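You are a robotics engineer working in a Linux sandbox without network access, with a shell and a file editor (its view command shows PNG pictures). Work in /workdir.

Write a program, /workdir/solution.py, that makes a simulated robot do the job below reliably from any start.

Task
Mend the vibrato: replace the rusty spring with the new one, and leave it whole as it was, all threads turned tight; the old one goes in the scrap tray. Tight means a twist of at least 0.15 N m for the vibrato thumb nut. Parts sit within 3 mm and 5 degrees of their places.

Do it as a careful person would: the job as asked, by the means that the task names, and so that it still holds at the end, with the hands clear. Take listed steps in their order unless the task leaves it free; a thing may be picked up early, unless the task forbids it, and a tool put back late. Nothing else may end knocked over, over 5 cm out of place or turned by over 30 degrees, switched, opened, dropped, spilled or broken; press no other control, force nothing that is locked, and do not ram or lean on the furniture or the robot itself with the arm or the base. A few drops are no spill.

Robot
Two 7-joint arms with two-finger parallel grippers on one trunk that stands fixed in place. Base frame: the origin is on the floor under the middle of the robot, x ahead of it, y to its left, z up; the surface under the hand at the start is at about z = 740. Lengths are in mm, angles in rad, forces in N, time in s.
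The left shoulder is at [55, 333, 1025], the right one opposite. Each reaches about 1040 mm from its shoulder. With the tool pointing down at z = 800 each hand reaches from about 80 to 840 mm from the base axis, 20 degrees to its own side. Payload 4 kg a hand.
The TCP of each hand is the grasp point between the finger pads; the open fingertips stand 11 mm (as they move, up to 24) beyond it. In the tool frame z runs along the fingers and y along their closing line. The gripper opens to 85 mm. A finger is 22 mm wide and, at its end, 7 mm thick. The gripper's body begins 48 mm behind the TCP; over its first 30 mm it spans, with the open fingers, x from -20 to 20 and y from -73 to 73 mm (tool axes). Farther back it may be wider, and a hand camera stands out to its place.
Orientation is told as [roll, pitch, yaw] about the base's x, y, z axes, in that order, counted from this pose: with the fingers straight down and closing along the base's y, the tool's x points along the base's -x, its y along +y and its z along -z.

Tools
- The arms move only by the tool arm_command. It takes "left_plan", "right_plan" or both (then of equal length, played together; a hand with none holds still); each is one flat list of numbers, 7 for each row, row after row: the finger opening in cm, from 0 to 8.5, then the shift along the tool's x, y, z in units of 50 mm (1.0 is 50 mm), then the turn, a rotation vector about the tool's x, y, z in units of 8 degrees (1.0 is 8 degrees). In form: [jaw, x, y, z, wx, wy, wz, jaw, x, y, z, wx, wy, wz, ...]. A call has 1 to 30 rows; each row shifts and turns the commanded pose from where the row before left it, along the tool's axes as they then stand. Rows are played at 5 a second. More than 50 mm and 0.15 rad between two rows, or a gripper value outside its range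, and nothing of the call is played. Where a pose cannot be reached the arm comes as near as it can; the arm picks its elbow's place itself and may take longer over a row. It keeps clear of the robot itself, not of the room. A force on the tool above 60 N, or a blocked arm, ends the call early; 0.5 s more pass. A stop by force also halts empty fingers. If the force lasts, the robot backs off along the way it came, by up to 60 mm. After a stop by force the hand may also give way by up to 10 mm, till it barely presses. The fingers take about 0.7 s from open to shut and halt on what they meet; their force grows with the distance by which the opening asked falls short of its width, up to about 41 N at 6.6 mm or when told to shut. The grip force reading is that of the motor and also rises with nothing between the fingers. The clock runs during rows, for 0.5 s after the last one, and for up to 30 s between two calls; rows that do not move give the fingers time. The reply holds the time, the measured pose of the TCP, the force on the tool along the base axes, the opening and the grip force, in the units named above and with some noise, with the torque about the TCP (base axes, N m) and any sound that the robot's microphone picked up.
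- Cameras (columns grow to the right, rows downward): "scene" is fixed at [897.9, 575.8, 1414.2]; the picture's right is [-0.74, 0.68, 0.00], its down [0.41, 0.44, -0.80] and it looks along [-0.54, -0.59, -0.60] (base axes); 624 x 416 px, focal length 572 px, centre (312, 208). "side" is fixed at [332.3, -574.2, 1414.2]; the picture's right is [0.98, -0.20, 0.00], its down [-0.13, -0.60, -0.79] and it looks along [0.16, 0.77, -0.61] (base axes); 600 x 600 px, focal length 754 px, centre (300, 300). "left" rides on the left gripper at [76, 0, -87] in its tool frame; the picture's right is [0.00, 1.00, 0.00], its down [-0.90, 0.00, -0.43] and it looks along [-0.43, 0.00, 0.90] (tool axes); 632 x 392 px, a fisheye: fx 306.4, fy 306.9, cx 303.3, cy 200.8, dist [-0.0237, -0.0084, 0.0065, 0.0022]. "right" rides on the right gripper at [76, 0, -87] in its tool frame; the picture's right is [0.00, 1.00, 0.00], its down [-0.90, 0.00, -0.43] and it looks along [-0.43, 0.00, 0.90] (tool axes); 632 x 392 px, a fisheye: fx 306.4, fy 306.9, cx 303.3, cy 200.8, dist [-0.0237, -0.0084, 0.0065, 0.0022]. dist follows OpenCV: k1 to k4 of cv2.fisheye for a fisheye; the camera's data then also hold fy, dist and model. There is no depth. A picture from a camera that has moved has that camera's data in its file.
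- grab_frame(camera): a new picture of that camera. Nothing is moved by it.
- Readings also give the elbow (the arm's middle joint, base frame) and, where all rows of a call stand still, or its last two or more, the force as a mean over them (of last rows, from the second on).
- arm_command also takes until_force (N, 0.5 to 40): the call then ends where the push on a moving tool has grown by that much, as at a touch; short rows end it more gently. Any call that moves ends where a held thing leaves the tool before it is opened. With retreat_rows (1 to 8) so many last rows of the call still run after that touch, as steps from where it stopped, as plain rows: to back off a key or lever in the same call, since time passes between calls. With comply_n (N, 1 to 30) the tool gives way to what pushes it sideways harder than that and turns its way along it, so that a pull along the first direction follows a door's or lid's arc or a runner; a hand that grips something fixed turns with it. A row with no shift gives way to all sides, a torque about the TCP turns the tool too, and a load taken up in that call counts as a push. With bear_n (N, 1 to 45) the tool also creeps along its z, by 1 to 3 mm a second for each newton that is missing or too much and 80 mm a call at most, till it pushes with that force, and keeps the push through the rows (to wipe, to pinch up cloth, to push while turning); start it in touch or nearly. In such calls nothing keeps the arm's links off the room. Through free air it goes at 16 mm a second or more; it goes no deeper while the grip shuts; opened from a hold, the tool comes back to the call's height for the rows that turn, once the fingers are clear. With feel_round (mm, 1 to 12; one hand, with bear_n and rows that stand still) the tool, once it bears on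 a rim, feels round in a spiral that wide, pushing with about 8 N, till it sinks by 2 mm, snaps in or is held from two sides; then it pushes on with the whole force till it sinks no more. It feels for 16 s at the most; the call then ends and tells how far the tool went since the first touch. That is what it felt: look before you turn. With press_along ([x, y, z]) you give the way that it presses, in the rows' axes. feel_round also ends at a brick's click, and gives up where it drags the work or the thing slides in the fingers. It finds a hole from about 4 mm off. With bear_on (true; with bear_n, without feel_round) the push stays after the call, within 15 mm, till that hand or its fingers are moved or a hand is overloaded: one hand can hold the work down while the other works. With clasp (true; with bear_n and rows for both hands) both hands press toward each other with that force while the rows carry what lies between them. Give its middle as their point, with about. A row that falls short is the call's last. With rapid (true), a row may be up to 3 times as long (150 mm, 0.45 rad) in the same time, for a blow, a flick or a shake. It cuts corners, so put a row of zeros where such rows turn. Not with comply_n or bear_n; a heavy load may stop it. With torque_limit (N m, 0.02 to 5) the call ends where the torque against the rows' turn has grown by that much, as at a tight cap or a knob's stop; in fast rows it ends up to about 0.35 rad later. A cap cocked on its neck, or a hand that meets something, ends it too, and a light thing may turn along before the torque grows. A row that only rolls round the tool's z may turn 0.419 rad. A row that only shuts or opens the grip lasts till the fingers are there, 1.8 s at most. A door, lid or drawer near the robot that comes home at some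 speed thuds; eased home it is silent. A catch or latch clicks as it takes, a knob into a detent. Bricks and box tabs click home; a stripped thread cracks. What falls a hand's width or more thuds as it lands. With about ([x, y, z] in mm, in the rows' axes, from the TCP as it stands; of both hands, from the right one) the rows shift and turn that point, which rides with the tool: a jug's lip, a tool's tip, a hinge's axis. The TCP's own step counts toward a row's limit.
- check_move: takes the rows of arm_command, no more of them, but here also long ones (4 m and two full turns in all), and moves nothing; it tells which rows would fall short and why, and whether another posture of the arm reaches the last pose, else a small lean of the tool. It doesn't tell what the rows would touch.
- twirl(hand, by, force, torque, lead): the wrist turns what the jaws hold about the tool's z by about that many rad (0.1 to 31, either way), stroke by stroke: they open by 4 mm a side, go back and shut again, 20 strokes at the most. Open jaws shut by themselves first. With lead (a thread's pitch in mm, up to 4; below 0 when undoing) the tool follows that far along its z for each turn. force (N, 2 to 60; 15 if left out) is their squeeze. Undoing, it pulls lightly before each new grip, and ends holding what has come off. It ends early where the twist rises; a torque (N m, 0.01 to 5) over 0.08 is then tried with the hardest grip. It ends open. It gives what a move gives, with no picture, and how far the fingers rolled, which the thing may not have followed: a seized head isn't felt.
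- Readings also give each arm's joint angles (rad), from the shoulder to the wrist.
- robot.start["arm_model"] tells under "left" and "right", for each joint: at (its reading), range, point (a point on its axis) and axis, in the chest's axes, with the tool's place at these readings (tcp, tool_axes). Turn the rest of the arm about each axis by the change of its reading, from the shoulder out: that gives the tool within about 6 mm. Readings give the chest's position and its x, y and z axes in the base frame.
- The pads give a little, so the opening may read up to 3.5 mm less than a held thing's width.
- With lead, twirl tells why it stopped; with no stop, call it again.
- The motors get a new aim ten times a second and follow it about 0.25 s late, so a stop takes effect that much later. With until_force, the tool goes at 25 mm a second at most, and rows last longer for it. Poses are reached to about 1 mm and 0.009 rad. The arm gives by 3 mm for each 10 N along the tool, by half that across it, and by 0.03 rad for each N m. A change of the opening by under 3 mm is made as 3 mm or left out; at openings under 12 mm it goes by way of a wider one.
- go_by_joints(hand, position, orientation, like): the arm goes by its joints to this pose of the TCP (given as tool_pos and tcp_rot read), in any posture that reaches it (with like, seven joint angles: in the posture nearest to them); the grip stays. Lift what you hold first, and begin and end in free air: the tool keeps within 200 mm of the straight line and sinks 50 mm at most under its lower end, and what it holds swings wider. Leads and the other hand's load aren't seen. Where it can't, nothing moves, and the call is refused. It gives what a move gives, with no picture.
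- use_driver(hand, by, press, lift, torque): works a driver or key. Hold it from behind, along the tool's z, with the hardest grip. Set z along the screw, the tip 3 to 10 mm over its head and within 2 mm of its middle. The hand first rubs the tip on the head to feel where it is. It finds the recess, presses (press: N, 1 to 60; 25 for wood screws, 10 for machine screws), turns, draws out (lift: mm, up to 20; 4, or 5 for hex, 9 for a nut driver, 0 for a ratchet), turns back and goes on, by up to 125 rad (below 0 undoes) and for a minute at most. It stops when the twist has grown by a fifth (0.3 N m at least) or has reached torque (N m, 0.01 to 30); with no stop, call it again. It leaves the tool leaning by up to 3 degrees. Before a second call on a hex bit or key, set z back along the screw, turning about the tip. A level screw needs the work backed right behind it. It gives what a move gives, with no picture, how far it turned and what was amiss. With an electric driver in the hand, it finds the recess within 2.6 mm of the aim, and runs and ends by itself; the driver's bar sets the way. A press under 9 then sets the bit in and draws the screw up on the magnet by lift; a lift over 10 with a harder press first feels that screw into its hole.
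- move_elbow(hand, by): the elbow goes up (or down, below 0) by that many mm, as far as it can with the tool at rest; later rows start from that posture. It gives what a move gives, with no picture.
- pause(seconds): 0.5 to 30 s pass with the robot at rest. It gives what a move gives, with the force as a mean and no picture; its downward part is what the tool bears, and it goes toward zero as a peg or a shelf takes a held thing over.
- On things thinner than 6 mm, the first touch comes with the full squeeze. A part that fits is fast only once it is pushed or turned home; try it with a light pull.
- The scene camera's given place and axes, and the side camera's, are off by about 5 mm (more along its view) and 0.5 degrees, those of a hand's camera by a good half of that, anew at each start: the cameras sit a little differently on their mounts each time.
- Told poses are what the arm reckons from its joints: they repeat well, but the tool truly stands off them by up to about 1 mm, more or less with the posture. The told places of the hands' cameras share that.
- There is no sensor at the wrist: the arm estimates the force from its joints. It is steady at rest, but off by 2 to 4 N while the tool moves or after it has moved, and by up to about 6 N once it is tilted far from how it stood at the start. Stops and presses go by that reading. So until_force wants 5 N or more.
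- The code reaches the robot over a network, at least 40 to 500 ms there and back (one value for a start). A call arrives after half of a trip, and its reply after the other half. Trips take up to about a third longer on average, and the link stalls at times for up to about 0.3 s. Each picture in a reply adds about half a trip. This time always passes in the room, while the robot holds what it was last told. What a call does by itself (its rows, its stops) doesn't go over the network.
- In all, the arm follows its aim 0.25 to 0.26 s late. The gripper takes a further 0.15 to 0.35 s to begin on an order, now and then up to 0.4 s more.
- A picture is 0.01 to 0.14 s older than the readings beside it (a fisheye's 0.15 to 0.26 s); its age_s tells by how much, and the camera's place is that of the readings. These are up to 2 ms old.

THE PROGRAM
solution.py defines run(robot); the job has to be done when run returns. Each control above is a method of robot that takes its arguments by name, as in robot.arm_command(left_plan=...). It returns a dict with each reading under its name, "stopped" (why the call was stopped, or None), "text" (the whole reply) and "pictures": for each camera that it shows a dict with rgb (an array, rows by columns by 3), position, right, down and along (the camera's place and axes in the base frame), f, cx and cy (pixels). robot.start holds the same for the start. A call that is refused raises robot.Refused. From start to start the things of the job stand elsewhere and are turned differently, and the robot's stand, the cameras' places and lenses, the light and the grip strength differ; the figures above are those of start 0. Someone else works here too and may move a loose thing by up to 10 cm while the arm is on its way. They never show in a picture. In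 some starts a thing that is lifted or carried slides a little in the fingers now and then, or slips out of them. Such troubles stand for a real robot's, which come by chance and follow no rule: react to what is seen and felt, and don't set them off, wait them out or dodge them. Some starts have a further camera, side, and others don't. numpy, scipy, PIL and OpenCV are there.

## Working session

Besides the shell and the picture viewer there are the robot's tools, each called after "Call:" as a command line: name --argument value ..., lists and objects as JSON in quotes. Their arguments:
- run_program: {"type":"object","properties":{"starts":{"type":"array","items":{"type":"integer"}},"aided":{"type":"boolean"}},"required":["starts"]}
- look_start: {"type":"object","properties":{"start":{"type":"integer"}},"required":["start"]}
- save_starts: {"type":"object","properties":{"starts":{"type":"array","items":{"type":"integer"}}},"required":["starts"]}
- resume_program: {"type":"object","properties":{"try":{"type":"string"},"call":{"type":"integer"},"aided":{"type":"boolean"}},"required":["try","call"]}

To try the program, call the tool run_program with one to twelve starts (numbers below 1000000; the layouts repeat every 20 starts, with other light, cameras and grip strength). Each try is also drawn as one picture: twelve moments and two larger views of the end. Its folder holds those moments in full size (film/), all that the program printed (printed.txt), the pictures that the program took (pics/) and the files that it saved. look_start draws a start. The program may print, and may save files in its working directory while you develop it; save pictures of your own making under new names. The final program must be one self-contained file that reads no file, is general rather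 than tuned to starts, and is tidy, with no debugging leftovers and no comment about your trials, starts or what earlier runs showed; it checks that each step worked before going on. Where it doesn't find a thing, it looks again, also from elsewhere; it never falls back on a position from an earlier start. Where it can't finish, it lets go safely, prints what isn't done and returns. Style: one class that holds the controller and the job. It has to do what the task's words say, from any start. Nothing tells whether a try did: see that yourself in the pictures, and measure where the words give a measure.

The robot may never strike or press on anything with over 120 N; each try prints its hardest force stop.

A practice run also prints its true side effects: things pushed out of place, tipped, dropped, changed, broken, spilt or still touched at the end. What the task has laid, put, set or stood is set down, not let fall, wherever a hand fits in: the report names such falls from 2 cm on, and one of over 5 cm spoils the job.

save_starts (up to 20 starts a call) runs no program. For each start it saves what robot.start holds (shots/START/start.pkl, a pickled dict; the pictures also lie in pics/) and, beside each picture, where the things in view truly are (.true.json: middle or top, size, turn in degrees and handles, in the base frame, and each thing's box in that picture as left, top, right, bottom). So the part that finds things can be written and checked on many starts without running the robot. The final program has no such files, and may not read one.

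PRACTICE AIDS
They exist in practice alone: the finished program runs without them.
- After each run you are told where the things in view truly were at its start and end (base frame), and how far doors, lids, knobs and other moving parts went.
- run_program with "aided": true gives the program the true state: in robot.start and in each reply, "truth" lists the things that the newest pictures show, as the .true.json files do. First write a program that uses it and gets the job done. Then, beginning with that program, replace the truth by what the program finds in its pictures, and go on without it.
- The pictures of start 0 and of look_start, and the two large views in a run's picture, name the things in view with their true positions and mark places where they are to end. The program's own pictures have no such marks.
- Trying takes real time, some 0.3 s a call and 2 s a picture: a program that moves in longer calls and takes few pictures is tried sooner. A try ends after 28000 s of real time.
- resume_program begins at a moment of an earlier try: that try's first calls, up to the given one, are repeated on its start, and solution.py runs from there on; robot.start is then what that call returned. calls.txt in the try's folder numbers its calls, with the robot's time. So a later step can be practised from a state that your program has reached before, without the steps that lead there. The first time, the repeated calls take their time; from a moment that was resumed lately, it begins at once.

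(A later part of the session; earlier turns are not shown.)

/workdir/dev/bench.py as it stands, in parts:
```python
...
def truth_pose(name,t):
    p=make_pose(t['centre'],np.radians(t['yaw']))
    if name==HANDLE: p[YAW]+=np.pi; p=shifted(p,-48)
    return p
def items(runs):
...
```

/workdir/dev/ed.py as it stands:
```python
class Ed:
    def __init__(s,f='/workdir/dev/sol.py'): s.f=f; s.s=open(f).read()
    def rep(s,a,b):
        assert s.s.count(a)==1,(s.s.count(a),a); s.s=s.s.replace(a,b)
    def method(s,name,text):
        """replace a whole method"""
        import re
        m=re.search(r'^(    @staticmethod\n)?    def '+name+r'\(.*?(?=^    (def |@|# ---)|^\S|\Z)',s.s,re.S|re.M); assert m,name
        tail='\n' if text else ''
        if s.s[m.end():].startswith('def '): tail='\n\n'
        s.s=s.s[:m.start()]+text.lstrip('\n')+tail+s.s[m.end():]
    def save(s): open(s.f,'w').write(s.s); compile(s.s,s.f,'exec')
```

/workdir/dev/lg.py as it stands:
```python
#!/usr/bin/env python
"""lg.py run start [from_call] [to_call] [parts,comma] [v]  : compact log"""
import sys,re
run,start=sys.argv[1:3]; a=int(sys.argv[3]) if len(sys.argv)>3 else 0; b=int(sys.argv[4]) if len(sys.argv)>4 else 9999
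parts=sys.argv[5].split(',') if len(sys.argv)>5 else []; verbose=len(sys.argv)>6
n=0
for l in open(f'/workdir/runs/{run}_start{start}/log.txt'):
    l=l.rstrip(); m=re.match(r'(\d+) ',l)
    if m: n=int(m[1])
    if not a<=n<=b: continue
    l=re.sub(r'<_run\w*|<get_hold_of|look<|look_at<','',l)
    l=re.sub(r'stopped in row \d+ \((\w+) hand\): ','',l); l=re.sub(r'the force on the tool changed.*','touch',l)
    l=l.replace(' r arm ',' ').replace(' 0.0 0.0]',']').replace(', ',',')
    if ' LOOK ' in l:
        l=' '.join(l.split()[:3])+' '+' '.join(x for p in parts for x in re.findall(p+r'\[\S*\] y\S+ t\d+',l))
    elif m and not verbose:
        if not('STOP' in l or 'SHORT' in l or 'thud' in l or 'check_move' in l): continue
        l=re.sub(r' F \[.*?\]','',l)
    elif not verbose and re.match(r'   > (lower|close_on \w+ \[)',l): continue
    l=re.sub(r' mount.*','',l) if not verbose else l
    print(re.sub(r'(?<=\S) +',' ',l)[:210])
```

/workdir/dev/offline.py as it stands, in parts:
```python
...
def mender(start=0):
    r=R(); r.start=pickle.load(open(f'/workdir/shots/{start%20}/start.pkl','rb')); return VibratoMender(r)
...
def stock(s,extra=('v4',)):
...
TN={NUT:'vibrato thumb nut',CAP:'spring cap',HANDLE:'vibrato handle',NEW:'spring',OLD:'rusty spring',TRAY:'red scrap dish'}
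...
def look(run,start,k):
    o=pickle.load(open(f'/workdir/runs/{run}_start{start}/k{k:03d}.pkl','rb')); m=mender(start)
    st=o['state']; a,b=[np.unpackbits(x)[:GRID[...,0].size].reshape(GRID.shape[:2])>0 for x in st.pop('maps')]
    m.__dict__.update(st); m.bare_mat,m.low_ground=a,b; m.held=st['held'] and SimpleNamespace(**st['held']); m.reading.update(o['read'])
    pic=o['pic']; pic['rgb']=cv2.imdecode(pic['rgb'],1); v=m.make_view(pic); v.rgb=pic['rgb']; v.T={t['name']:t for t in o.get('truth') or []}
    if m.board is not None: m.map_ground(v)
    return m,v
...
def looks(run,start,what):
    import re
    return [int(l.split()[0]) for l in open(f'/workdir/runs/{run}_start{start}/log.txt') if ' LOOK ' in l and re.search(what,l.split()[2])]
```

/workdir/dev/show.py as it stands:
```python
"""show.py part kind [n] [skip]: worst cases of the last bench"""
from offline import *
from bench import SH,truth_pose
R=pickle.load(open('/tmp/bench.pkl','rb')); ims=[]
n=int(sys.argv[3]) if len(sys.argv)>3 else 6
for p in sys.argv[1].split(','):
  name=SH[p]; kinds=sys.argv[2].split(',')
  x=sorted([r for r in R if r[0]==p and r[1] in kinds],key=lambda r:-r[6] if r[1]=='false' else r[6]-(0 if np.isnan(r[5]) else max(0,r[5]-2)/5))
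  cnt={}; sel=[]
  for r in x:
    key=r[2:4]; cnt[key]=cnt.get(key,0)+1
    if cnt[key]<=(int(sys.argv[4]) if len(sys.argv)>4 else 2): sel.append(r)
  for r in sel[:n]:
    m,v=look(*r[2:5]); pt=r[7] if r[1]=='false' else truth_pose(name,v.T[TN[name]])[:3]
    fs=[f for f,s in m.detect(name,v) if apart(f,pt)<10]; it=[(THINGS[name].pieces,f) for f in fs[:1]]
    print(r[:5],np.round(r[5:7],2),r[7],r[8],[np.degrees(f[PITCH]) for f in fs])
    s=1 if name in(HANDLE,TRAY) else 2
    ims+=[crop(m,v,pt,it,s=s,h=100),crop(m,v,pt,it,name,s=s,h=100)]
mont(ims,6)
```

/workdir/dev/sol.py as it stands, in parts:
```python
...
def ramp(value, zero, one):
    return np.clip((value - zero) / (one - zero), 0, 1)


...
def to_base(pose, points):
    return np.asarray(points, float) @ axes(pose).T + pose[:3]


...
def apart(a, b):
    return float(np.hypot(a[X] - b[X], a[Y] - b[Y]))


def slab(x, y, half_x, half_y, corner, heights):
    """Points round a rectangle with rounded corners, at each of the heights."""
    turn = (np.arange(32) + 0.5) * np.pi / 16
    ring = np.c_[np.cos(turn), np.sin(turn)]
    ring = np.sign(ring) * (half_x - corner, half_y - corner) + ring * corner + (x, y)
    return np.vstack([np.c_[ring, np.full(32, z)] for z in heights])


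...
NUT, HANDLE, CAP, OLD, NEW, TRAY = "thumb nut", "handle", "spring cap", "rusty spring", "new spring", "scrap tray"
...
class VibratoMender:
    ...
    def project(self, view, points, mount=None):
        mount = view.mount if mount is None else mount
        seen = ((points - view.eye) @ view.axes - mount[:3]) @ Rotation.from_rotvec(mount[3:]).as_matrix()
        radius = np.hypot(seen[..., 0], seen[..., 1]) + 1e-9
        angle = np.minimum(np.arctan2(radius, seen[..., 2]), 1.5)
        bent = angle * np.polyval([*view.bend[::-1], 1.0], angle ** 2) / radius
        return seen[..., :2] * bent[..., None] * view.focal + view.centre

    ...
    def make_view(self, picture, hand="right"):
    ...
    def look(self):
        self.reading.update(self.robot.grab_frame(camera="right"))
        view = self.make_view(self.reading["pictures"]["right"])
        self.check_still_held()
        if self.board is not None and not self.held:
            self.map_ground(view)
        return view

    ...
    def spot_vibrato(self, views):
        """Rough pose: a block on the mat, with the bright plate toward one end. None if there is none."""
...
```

```bash
cd /workdir/dev; python - <<'E'
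from ed import Ed
e=Ed()
e.rep('''            "black": 100 * ramp(np.max([red, green, blue], axis=0) / view.mat_light, 0.29, 0.17) * ramp(warmth, 0.12, 0.06),
''','')
e.rep('''            "brass": 100 * thing * ramp(redness, 0.10, 0.06) * ramp(light / view.mat_light, 0.8, 1.1),
''','''            "brass": 100 * thing * ramp(redness, 0.10, 0.06) * ramp(red / view.mat_light, 0.30, 0.44) * no_glare,
''')
e.rep('''        view.mat_light = np.median''','''        no_glare = ramp(red / (cv2.dilate(red, np.ones((13, 13), np.uint8)) + 1), 0.6, 0.85)
        view.mat_light = np.median''')
e.rep('colour="black"','colour="grey"')
e.rep('''        if name == NUT and not lying:
            points[:, Z] = np.maximum(points[:, Z], 3.5)
''','''        if name in (NUT, CAP) and not lying:
            points[:, Z] = np.maximum(points[:, Z], points[:, Z].max() - (2 if name == NUT else 0.5))
''')
e.save()
E
export OMP_NUM_THREADS=1 OPENBLAS_NUM_THREADS=1; python bench.py cap,handle 012 | cut -c1-330; python show.py cap,handle close,near 9 3
```

```text
cap close n 13 miss 0 low 0 err med/90/max [0.85 1.38 1.8 ] share 10/50 [0.96 1.  ] worst []
cap near n 31 miss 0 low 0 err med/90/max [0.8  1.67 1.99] share 10/50 [1. 1.] worst []
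cap far n 33 miss 1 low 1 err med/90/max [1.13 3.27 6.41] share 10/50 [0.78 1.  ] worst [('012', 3, 147, 0.0)]
cap false 33 >.55: 23 [('012', 7, 190, 1.0, [495.0, -112.0, 756.0]), ('012', 3, 201, 0.9, [445.0, -59.0, 756.0]), ('012', 6, 155, 0.79, [597.0, -84.0, 756.0]), ('012', 12, 160, 0.75, [571.0, -99.0, 756.0])]
handle close n 5 miss 0 low 0 err med/90/max [0.88 1.19 1.28] share 10/50 [0.74 0.9 ] worst []
handle near n 12 miss 0 low 0 err med/90/max [0.95 2.29 2.54] share 10/50 [0.92 0.95] worst []
handle far n 36 miss 8 low 9 err med/90/max [1.65 3.3  4.37] share 10/50 [0.   0.86] worst [('012', 1, 167, 0.0), ('012', 11, 270, 0.0), ('012', 11, 280, 0.0), ('012', 12, 144, 0.0), ('012', 12, 146, 0.0)]
handle false 9 >.55: 5 [('012', 1, 139, 0.85, [961.0, 449.0, 743.0]), ('012', 12, 140, 0.77, [307.0, -78.0, 756.0]), ('012', 12, 163, 0.58, [306.0, -78.0, 756.0]), ('012', 11, 280, 0.57, [394.0, -129.0, 756.0])]
('cap', 'close', '012', 8, 192) [0.61 0.92] 0 0 [np.float64(0.0)]
('cap', 'close', '012', 8, 181) [0.67 0.96] 0 0 [np.float64(0.0)]
('cap', 'near', '012', 8, 189) [1.25 0.96] 46.81249833110811 0 [np.float64(0.0)]
('cap', 'close', '012', 9, 153) [0.77 0.98] 0 0 [np.float64(0.0)]
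('cap', 'near', '012', 1, 167) [0.47 1.  ] 44.20407221060068 0 [np.float64(0.0)]
('cap', 'close', '012', 1, 170) [0.63 1.  ] 0 0 [np.float64(0.0)]
('cap', 'near', '012', 10, 159) [1.13 1.  ] 45.000999988889134 0 [np.float64(0.0)]
('cap', 'close', '012', 10, 162) [0.97 1.  ] 0 0 [np.float64(0.0)]
('cap', 'near', '012', 11, 195) [1.94 1.  ] 49.302535431760504 0 [np.float64(0.0)]
('handle', 'close', '012', 10, 181) [1.28 0.62] 0 0 [np.float64(0.0)]
('handle', 'near', '012', 11, 232) [2.54 0.88] 25.697665263599315 0 [np.float64(0.0)]
('handle', 'near', '012', 11, 217) [2.19 0.93] 80.30099625782984 0 [np.float64(0.0)]
('handle', 'close', '012', 12, 100) [0.88 0.9 ] 0 0 []
('handle', 'close', '012', 12, 289) [1.06 0.9 ] 0 0 [np.float64(0.0)]
('handle', 'near', '012', 11, 214) [2.3  0.97] 12.257650672131263 0 [np.float64(0.0)]
('handle', 'near', '012', 7, 302) [1.95 0.92] 71.41575456438166 0 [np.float64(0.0)]
('handle', 'near', '012', 7, 320) [0.66 0.92] 25.136626663098617 0 [np.float64(0.0)]
('handle', 'near', '012', 7, 292) [0.81 0.93] 42.52646234992985 0 [np.float64(0.0)]
```

View /tmp/a.png

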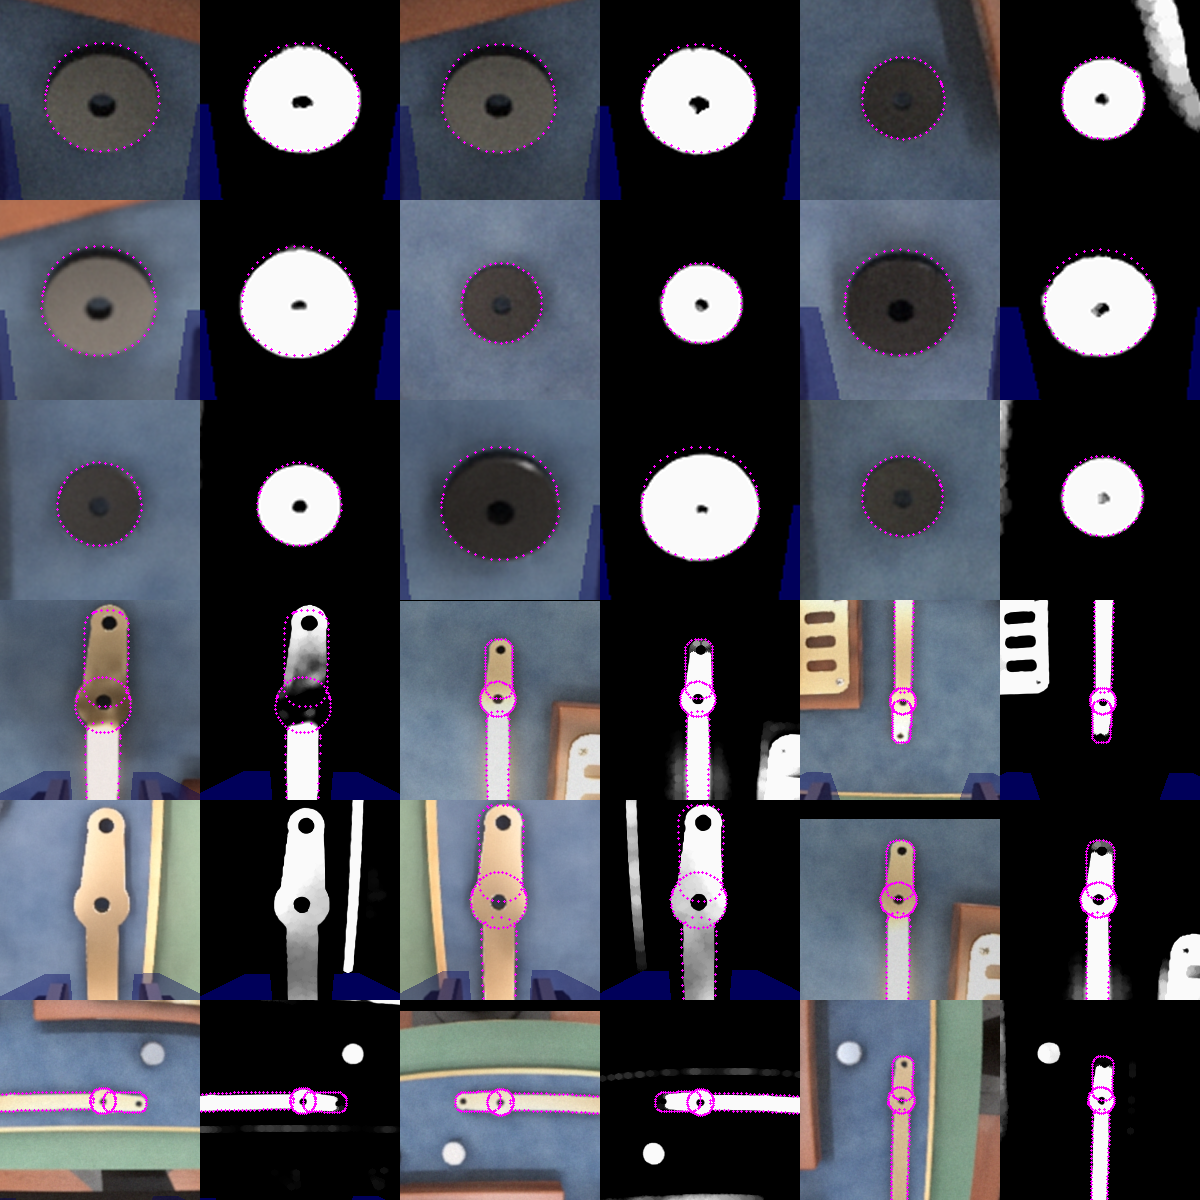

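```bash
cd /workdir/dev; python - <<'E'
from ed import Ed
e=Ed()
e.rep('''            "brass": 100 * thing * ramp(redness, 0.10, 0.06) * ramp(red / view.mat_light, 0.30, 0.44) * no_glare,
''','''            "brass": 100 * thing * ramp(redness, 0.125, 0.085) * ramp(red / view.mat_light, 0.2, 0.3)
                     * np.maximum(ramp(warmth, 0.05, 0.11), ramp(red / view.mat_light, 0.36, 0.48) * no_glare),
''')
e.rep('''            points[:, Z] = np.maximum(points[:, Z], points[:, Z].max() - (2 if name == NUT else 0.5))
''','''            points[:, Z] = np.maximum(points[:, Z], points[:, Z].max() - 2)
''')
e.rep('''        for operation in (cv2.MORPH_CLOSE, cv2.MORPH_OPEN) if name in (OLD, NEW, TRAY) else (cv2.MORPH_OPEN,):
            cleaned = cv2.morphologyEx(cleaned, operation, disc)
''','''        if name in (OLD, NEW, TRAY):
            cleaned = cv2.morphologyEx(cleaned, cv2.MORPH_CLOSE, disc)
        if name != HANDLE:
            cleaned = cv2.morphologyEx(cleaned, cv2.MORPH_OPEN, disc)
''')
e.save()
E
export OMP_NUM_THREADS=1 OPENBLAS_NUM_THREADS=1; python bench.py cap,handle 012 | cut -c1-330; cat > t17.py <<'E'
from offline import *
for s in range(20):
    m=mender(s); T=None
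    import json
    out=[]
    for h in('left','right'):
        v=m.make_view(m.reading['pictures'][h],h); r=m.spot_vibrato([v]); out.append(None if r is None else (r[:2].round().tolist(),round(np.degrees(r[3]))))
    try: m2,vs=stock(s); print(s,out,m2.site[:2],round(m2.share,2),[m2.spot_vibrato([v]) is not None and round(apart(m2.spot_vibrato([v]),m2.site)) for v in vs])
    except Exception as e: print(s,out,repr(e)[:60])
E
python t17.py
```

```text
cap close n 13 miss 0 low 0 err med/90/max [0.89 1.45 1.63] share 10/50 [1. 1.] worst []
cap near n 31 miss 0 low 0 err med/90/max [0.77 1.65 2.04] share 10/50 [1. 1.] worst []
cap far n 33 miss 1 low 1 err med/90/max [1.2  2.99 5.9 ] share 10/50 [0.84 1.  ] worst [('012', 3, 147, 0.0)]
cap false 34 >.55: 24 [('012', 7, 190, 1.0, [495.0, -112.0, 756.0]), ('012', 3, 201, 0.9, [445.0, -59.0, 756.0]), ('012', 12, 187, 0.79, [571.0, -101.0, 756.0]), ('012', 6, 155, 0.79, [597.0, -84.0, 756.0])]
handle close n 5 miss 0 low 0 err med/90/max [0.9  1.23 1.35] share 10/50 [1. 1.] worst []
handle near n 12 miss 0 low 0 err med/90/max [1.01 2.24 2.38] share 10/50 [1. 1.] worst []
handle far n 36 miss 0 low 1 err med/90/max [1.71 3.38 4.95] share 10/50 [0.74 1.  ] worst [('012', 12, 144, 0.51), ('012', 12, 146, 0.59)]
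handle false 7 >.55: 2 [('012', 12, 130, 0.62, [307.0, -84.0, 756.0]), ('012', 11, 229, 0.58, [371.0, -130.0, 756.0]), ('012', 11, 229, 0.47, [220.0, -412.0, 743.0]), ('012', 7, 286, 0.46, [204.0, -287.0, 743.0])]
0 [([420.0, 152.0], 90), ([420.0, 152.0], 90)] [419.25 154.78] 0.92 [1, 1, 3, 3]
1 [([376.0, 4.0], 90), ([372.0, 4.0], 90)] FileNotFoundError(2, 'No such file or directory')
2 [([524.0, 156.0], 90), ([520.0, 160.0], 90)] FileNotFoundError(2, 'No such file or directory')
3 [([372.0, 112.0], 90), ([368.0, 112.0], 90)] FileNotFoundError(2, 'No such file or directory')
4 [([424.0, 108.0], 90), ([424.0, 100.0], 90)] FileNotFoundError(2, 'No such file or directory')
5 [([368.0, 4.0], 90), ([372.0, 4.0], 90)] FileNotFoundError(2, 'No such file or directory')
6 [([472.0, 108.0], 90), ([468.0, 108.0], 90)] FileNotFoundError(2, 'No such file or directory')
7 [([416.0, 56.0], 90), ([420.0, 52.0], 90)] FileNotFoundError(2, 'No such file or directory')
8 [([420.0, 8.0], 90), ([420.0, 4.0], 90)] FileNotFoundError(2, 'No such file or directory')
9 [([420.0, -44.0], 90), ([420.0, -48.0], 90)] FileNotFoundError(2, 'No such file or directory')
10 [([368.0, 56.0], 90), ([368.0, 60.0], 90)] FileNotFoundError(2, 'No such file or directory')
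11 [([416.0, 12.0], 90), ([420.0, 4.0], 90)] FileNotFoundError(2, 'No such file or directory')
12 [([416.0, 8.0], 90), ([416.0, 4.0], 90)] FileNotFoundError(2, 'No such file or directory')
13 [([424.0, -44.0], 90), ([416.0, -44.0], 90)] FileNotFoundError(2, 'No such file or directory')
14 [([524.0, 12.0], 270), ([468.0, 0.0], 90)] FileNotFoundError(2, 'No such file or directory')
15 [([372.0, 56.0], 90), ([368.0, 52.0], 90)] FileNotFoundError(2, 'No such file or directory')
16 [([472.0, 108.0], 90), ([472.0, 104.0], 90)] FileNotFoundError(2, 'No such file or directory')
17 [([372.0, 8.0], 90), ([376.0, 4.0], 90)] FileNotFoundError(2, 'No such file or directory')
18 [([372.0, 12.0], 90), ([372.0, 4.0], 90)] FileNotFoundError(2, 'No such file or directory')
19 [([580.0, 112.0], 270), ([516.0, 96.0], 90)] FileNotFoundError(2, 'No such file or directory')
```

```bash
cd /workdir/dev; export OMP_NUM_THREADS=1 OPENBLAS_NUM_THREADS=1; python bench.py new,old 012 >/dev/null; python show.py new,old close,near 9 5; python lg.py 012 12 140 206 new | grep -v -E 'travel|DONE' | cut -c1-150 | paste - - | cut -c1-200 | head -30
```

```text
('new', 'close', '012', 8, 145) [63.33  0.  ] 0 0 []
('new', 'close', '012', 12, 199) [15.78  0.  ] 0 0 [np.float64(0.0)]
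('new', 'near', '012', 12, 153) [nan  0.] 39.7724779212963 0 []
('new', 'near', '012', 12, 160) [4.42 0.5 ] 42.58931790954159 0 [np.float64(0.0)]
('new', 'near', '012', 12, 151) [3.55 0.6 ] 52.70037950527487 0 [np.float64(0.0)]
('new', 'near', '012', 12, 144) [2.92 0.48] 44.80803499373746 0 [np.float64(0.0)]
('new', 'near', '012', 11, 141) [1.04 0.69] 45.543934832203526 0 [np.float64(0.0)]
('new', 'near', '012', 3, 147) [2.25 0.79] 46.97318383929285 90 [np.float64(90.0)]
('new', 'close', '012', 3, 151) [1.56 0.77] 0 90 [np.float64(90.0)]
('old', 'near', '012', 6, 143) [nan  0.] 44.48303047230483 0 []
('old', 'near', '012', 4, 139) [0.92 0.44] 44.15993659415737 0 [np.float64(0.0)]
('old', 'near', '012', 11, 137) [2.03 0.5 ] 47.28974518857127 0 [np.float64(0.0)]
('old', 'near', '012', 3, 143) [1.22 0.5 ] 45.91481242475027 0 [np.float64(0.0)]
('old', 'near', '012', 12, 140) [0.37 0.52] 45.19933627831275 0 [np.float64(0.0)]
('old', 'near', '012', 9, 128) [1.1  0.67] 44.51123453691214 0 [np.float64(0.0)]
('old', 'near', '012', 10, 137) [1.07 0.9 ] 43.832864382789296 0 [np.float64(0.0)]
('old', 'near', '012', 1, 135) [0.85 0.92] 46.71327434466567 0 [np.float64(0.0)]
140 LOOK find new[573,-104,766] y-144 t0	   > detect scrap tray [406.2 -169.9 766.1 | 8.5] 0.96
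141 LOOK check_scrapped<scrap new[573,-104,766] y-144 t0	   > detect rusty spring [405.6 -170.0 770.1 | 0.0] 0.48
144 LOOK find new[573,-104,766] y-144 t0	   > detect new spring [572.6 -101.1 753.1 | 0.0] 0.48
146 LOOK find new[573,-104,766] y-144 t0	   > detect new spring [573.0 -100.9 753.1 | 0.0] 0.54
148 LOOK find new[573,-104,766] y-144 t0	   > detect new spring [573.0 -100.6 753.1 | 0.0] 0.60
151 LOOK find new[573,-104,766] y-144 t0	   > detect new spring [569.5 -103.3 753.1 | 0.0] 0.60
153 LOOK find new[573,-104,766] y-144 t0	   > detect new spring
157 LOOK find new[573,-104,766] y-144 t0	   > detect new spring [584.4 -99.7 753.1 | 0.0] 0.83
160 LOOK find new[573,-104,766] y-144 t0	   > detect new spring [570.7 -100.2 753.1 | 0.0] 0.50
163 LOOK find new[573,-104,766] y-144 t0	   > detect new spring
165 LOOK find new[573,-104,766] y-144 t0	   > detect new spring [352.7 59.6 766.1 | 0.0] 0.54 [365.8 7.9 766.1 | 0.0] 0.49
168 LOOK find new[573,-104,766] y-144 t0	   > detect new spring
171 LOOK find new[573,-104,766] y-144 t0	   > detect new spring [663.9 -7.9 752.1 | 2.3 90.0 0.0] 0.79
174 LOOK find new[573,-104,766] y-144 t0	   > detect new spring
177 LOOK find new[573,-104,766] y-144 t0	   > detect new spring
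179 LOOK find new[573,-104,766] y-144 t0	   > detect new spring [464.5 -10.2 801.1 | 147.4 90.0 0.0] 0.57
182 LOOK find new[573,-104,766] y-144 t0	   > detect new spring [367.1 7.1 766.1 | 0.0] 0.47
184 LOOK find new[573,-104,766] y-144 t0	   > detect new spring [441.3 -70.2 801.1 | -0.1 90.0 0.0] 0.41
187 LOOK find new[573,-104,766] y-144 t0	   > detect new spring [572.7 -103.6 766.1 | 0.0] 0.92 [487.7 343.6 766.1 | 0.0] 0.42
188 LOOK find new[573,-104,766] y-144 t0	   > detect new spring [571.5 -102.3 753.1 | 0.0] 0.85 [487.0 343.3 766.1 | 0.0] 0.42
189 LOOK find new[573,-104,766] y-144 t0	   > detect new spring [572.8 -103.9 766.1 | 0.0] 0.92 [486.4 343.6 766.1 | 0.0] 0.44
191 LOOK find new[573,-104,766] y-144 t0	   > detect new spring [572.0 -104.0 766.1 | 0.0] 0.90 [356.8 63.0 766.1 | 0.0] 0.65 [663.3 -4.0 752.1 | 4.3 90.0 0.0] 0.61
194 LOOK find new[573,-104,766] y-144 t0	   > detect new spring [562.3 -110.1 753.1 | 0.0] 0.55 [734.9 100.9 753.1 | 0.0] 0.54
196 LOOK find new[573,-104,766] y-144 t0	   > detect new spring [561.4 -114.7 753.1 | 0.0] 0.69
   > plan_grasp [561.4 -114.7 777.7 | 180.0] cost -6.0 jaw 38 yaw 0.00 pitch 0.00	199 LOOK pick_up<fetch new[573,-104,766] y-144 t0
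   > fit_resting new spring [561.4 -114.7 753.1 | 0.0] -> [561.4 -114.7 753.1 | 0.0] 0.00	!! InterruptedError bring the new spring is not where it was a moment ago
202 LOOK find new[573,-104,766] y-144 t0	   > detect new spring [572.6 -103.0 766.1 | 0.0] 0.77 [663.9 -1.3 752.1 | 18.7 90.0 0.0] 0.57
   > plan_grasp [572.6 -103.0 785.7 | 180.0] cost -6.0 jaw 38 yaw 0.00 pitch 0.00	205 LOOK pick_up<fetch new[573,-104,766] y-144 t0
   > fit_resting new spring [572.6 -103.0 766.1 | 0.0] -> [571.4 -104.0 766.1 | 0.0] 0.67	
```

View /tmp/a.png

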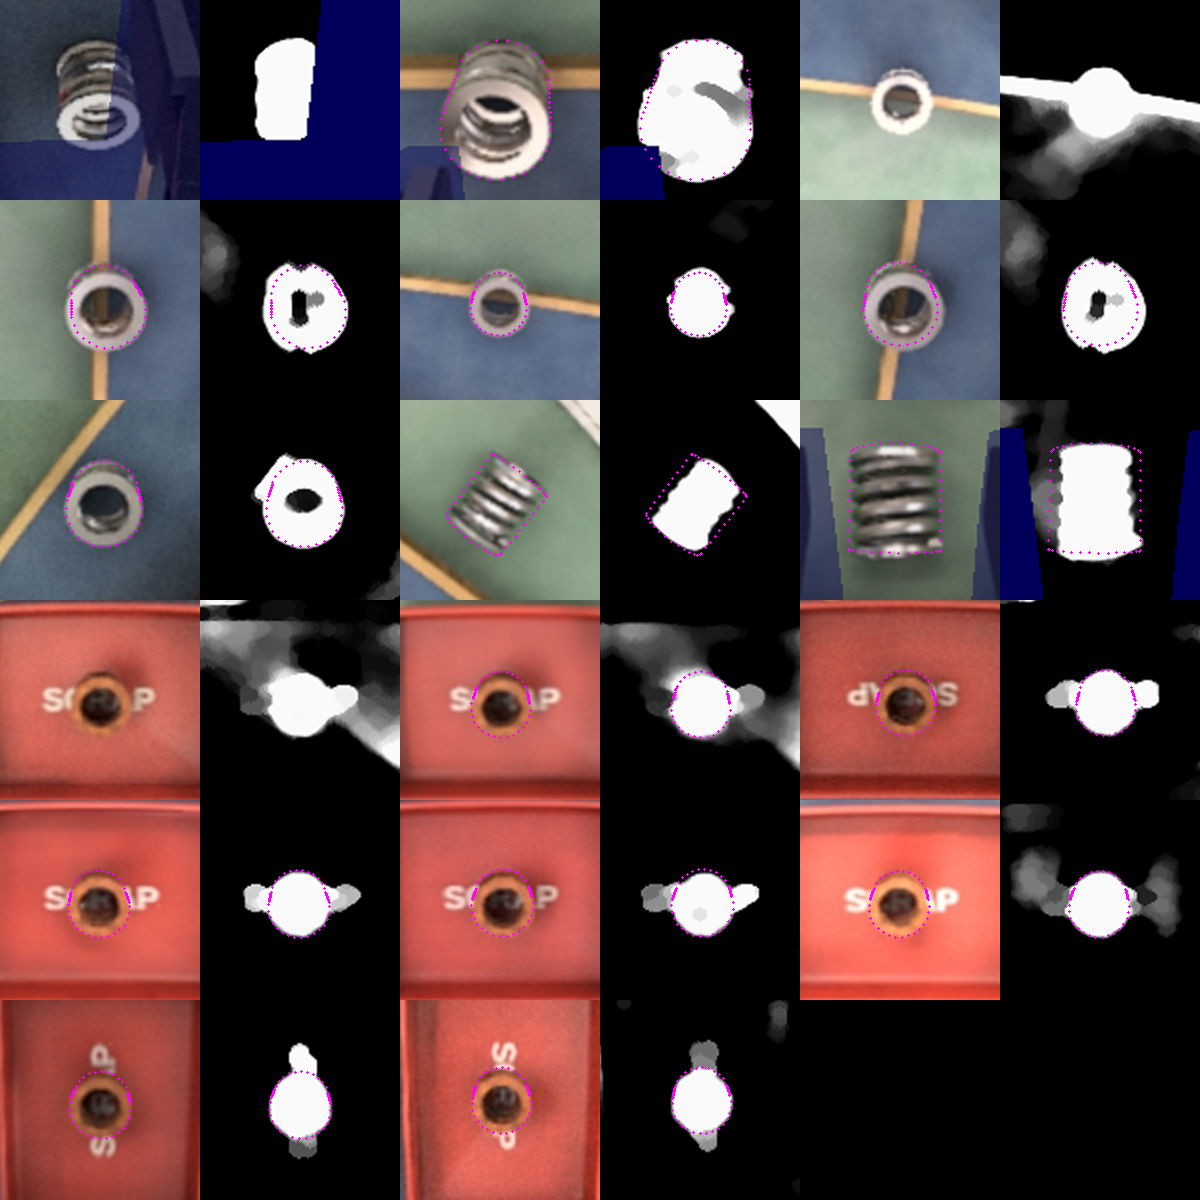

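```bash
cd /workdir/dev; cat > t18.py <<'E'
from offline import *
from bench import *
for r,s,k,what in items(['012']):
    if 'check_scr' not in what and k not in looks(r,s,'check_scr') and k+1 not in looks(r,s,'check_scr'): continue
    m,v=look(r,s,k); t=v.T.get(TN[OLD]); p=truth_pose(OLD,t); p[2]=770
    rgb=cv2.GaussianBlur(v.rgb.astype(np.float32),(0,0),.7); out=[]
    for rad,z in((10,13),(4,0),(19,-13),(30,-13)):
        u=np.round(m.project(v,to_base(p,slab(0,0,rad,rad,rad,(z,))))).astype(int); c=rgb[u[:,1],u[:,0]]
        out.append(np.percentile((c[:,1]-c[:,2])/(c[:,0]-c[:,2]+10),[5,50,95]))
    print(s,k,*out)
E
python t18.py
```

```text
1 135 [0.25 0.28 0.31] [0.13 0.16 0.19] [0.08 0.09 0.14] [0.08 0.09 0.1 ]
10 137 [0.26 0.28 0.3 ] [0.11 0.15 0.22] [0.07 0.08 0.18] [0.06 0.07 0.09]
11 137 [0.21 0.29 0.32] [0.09 0.18 0.24] [0.09 0.1  0.22] [0.08 0.1  0.1 ]
12 140 [0.24 0.27 0.29] [0.07 0.1  0.19] [0.04 0.06 0.12] [0.04 0.05 0.06]
3 143 [0.24 0.29 0.3 ] [0.1  0.13 0.19] [0.07 0.08 0.16] [0.06 0.07 0.08]
4 139 [0.29 0.31 0.32] [0.1  0.18 0.26] [0.07 0.09 0.22] [0.07 0.08 0.08]
6 143 [0.3  0.32 0.34] [0.09 0.2  0.27] [0.09 0.12 0.28] [0.1  0.11 0.12]
9 128 [0.28 0.33 0.39] [0.13 0.17 0.24] [0.09 0.11 0.29] [0.09 0.11 0.12]
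```

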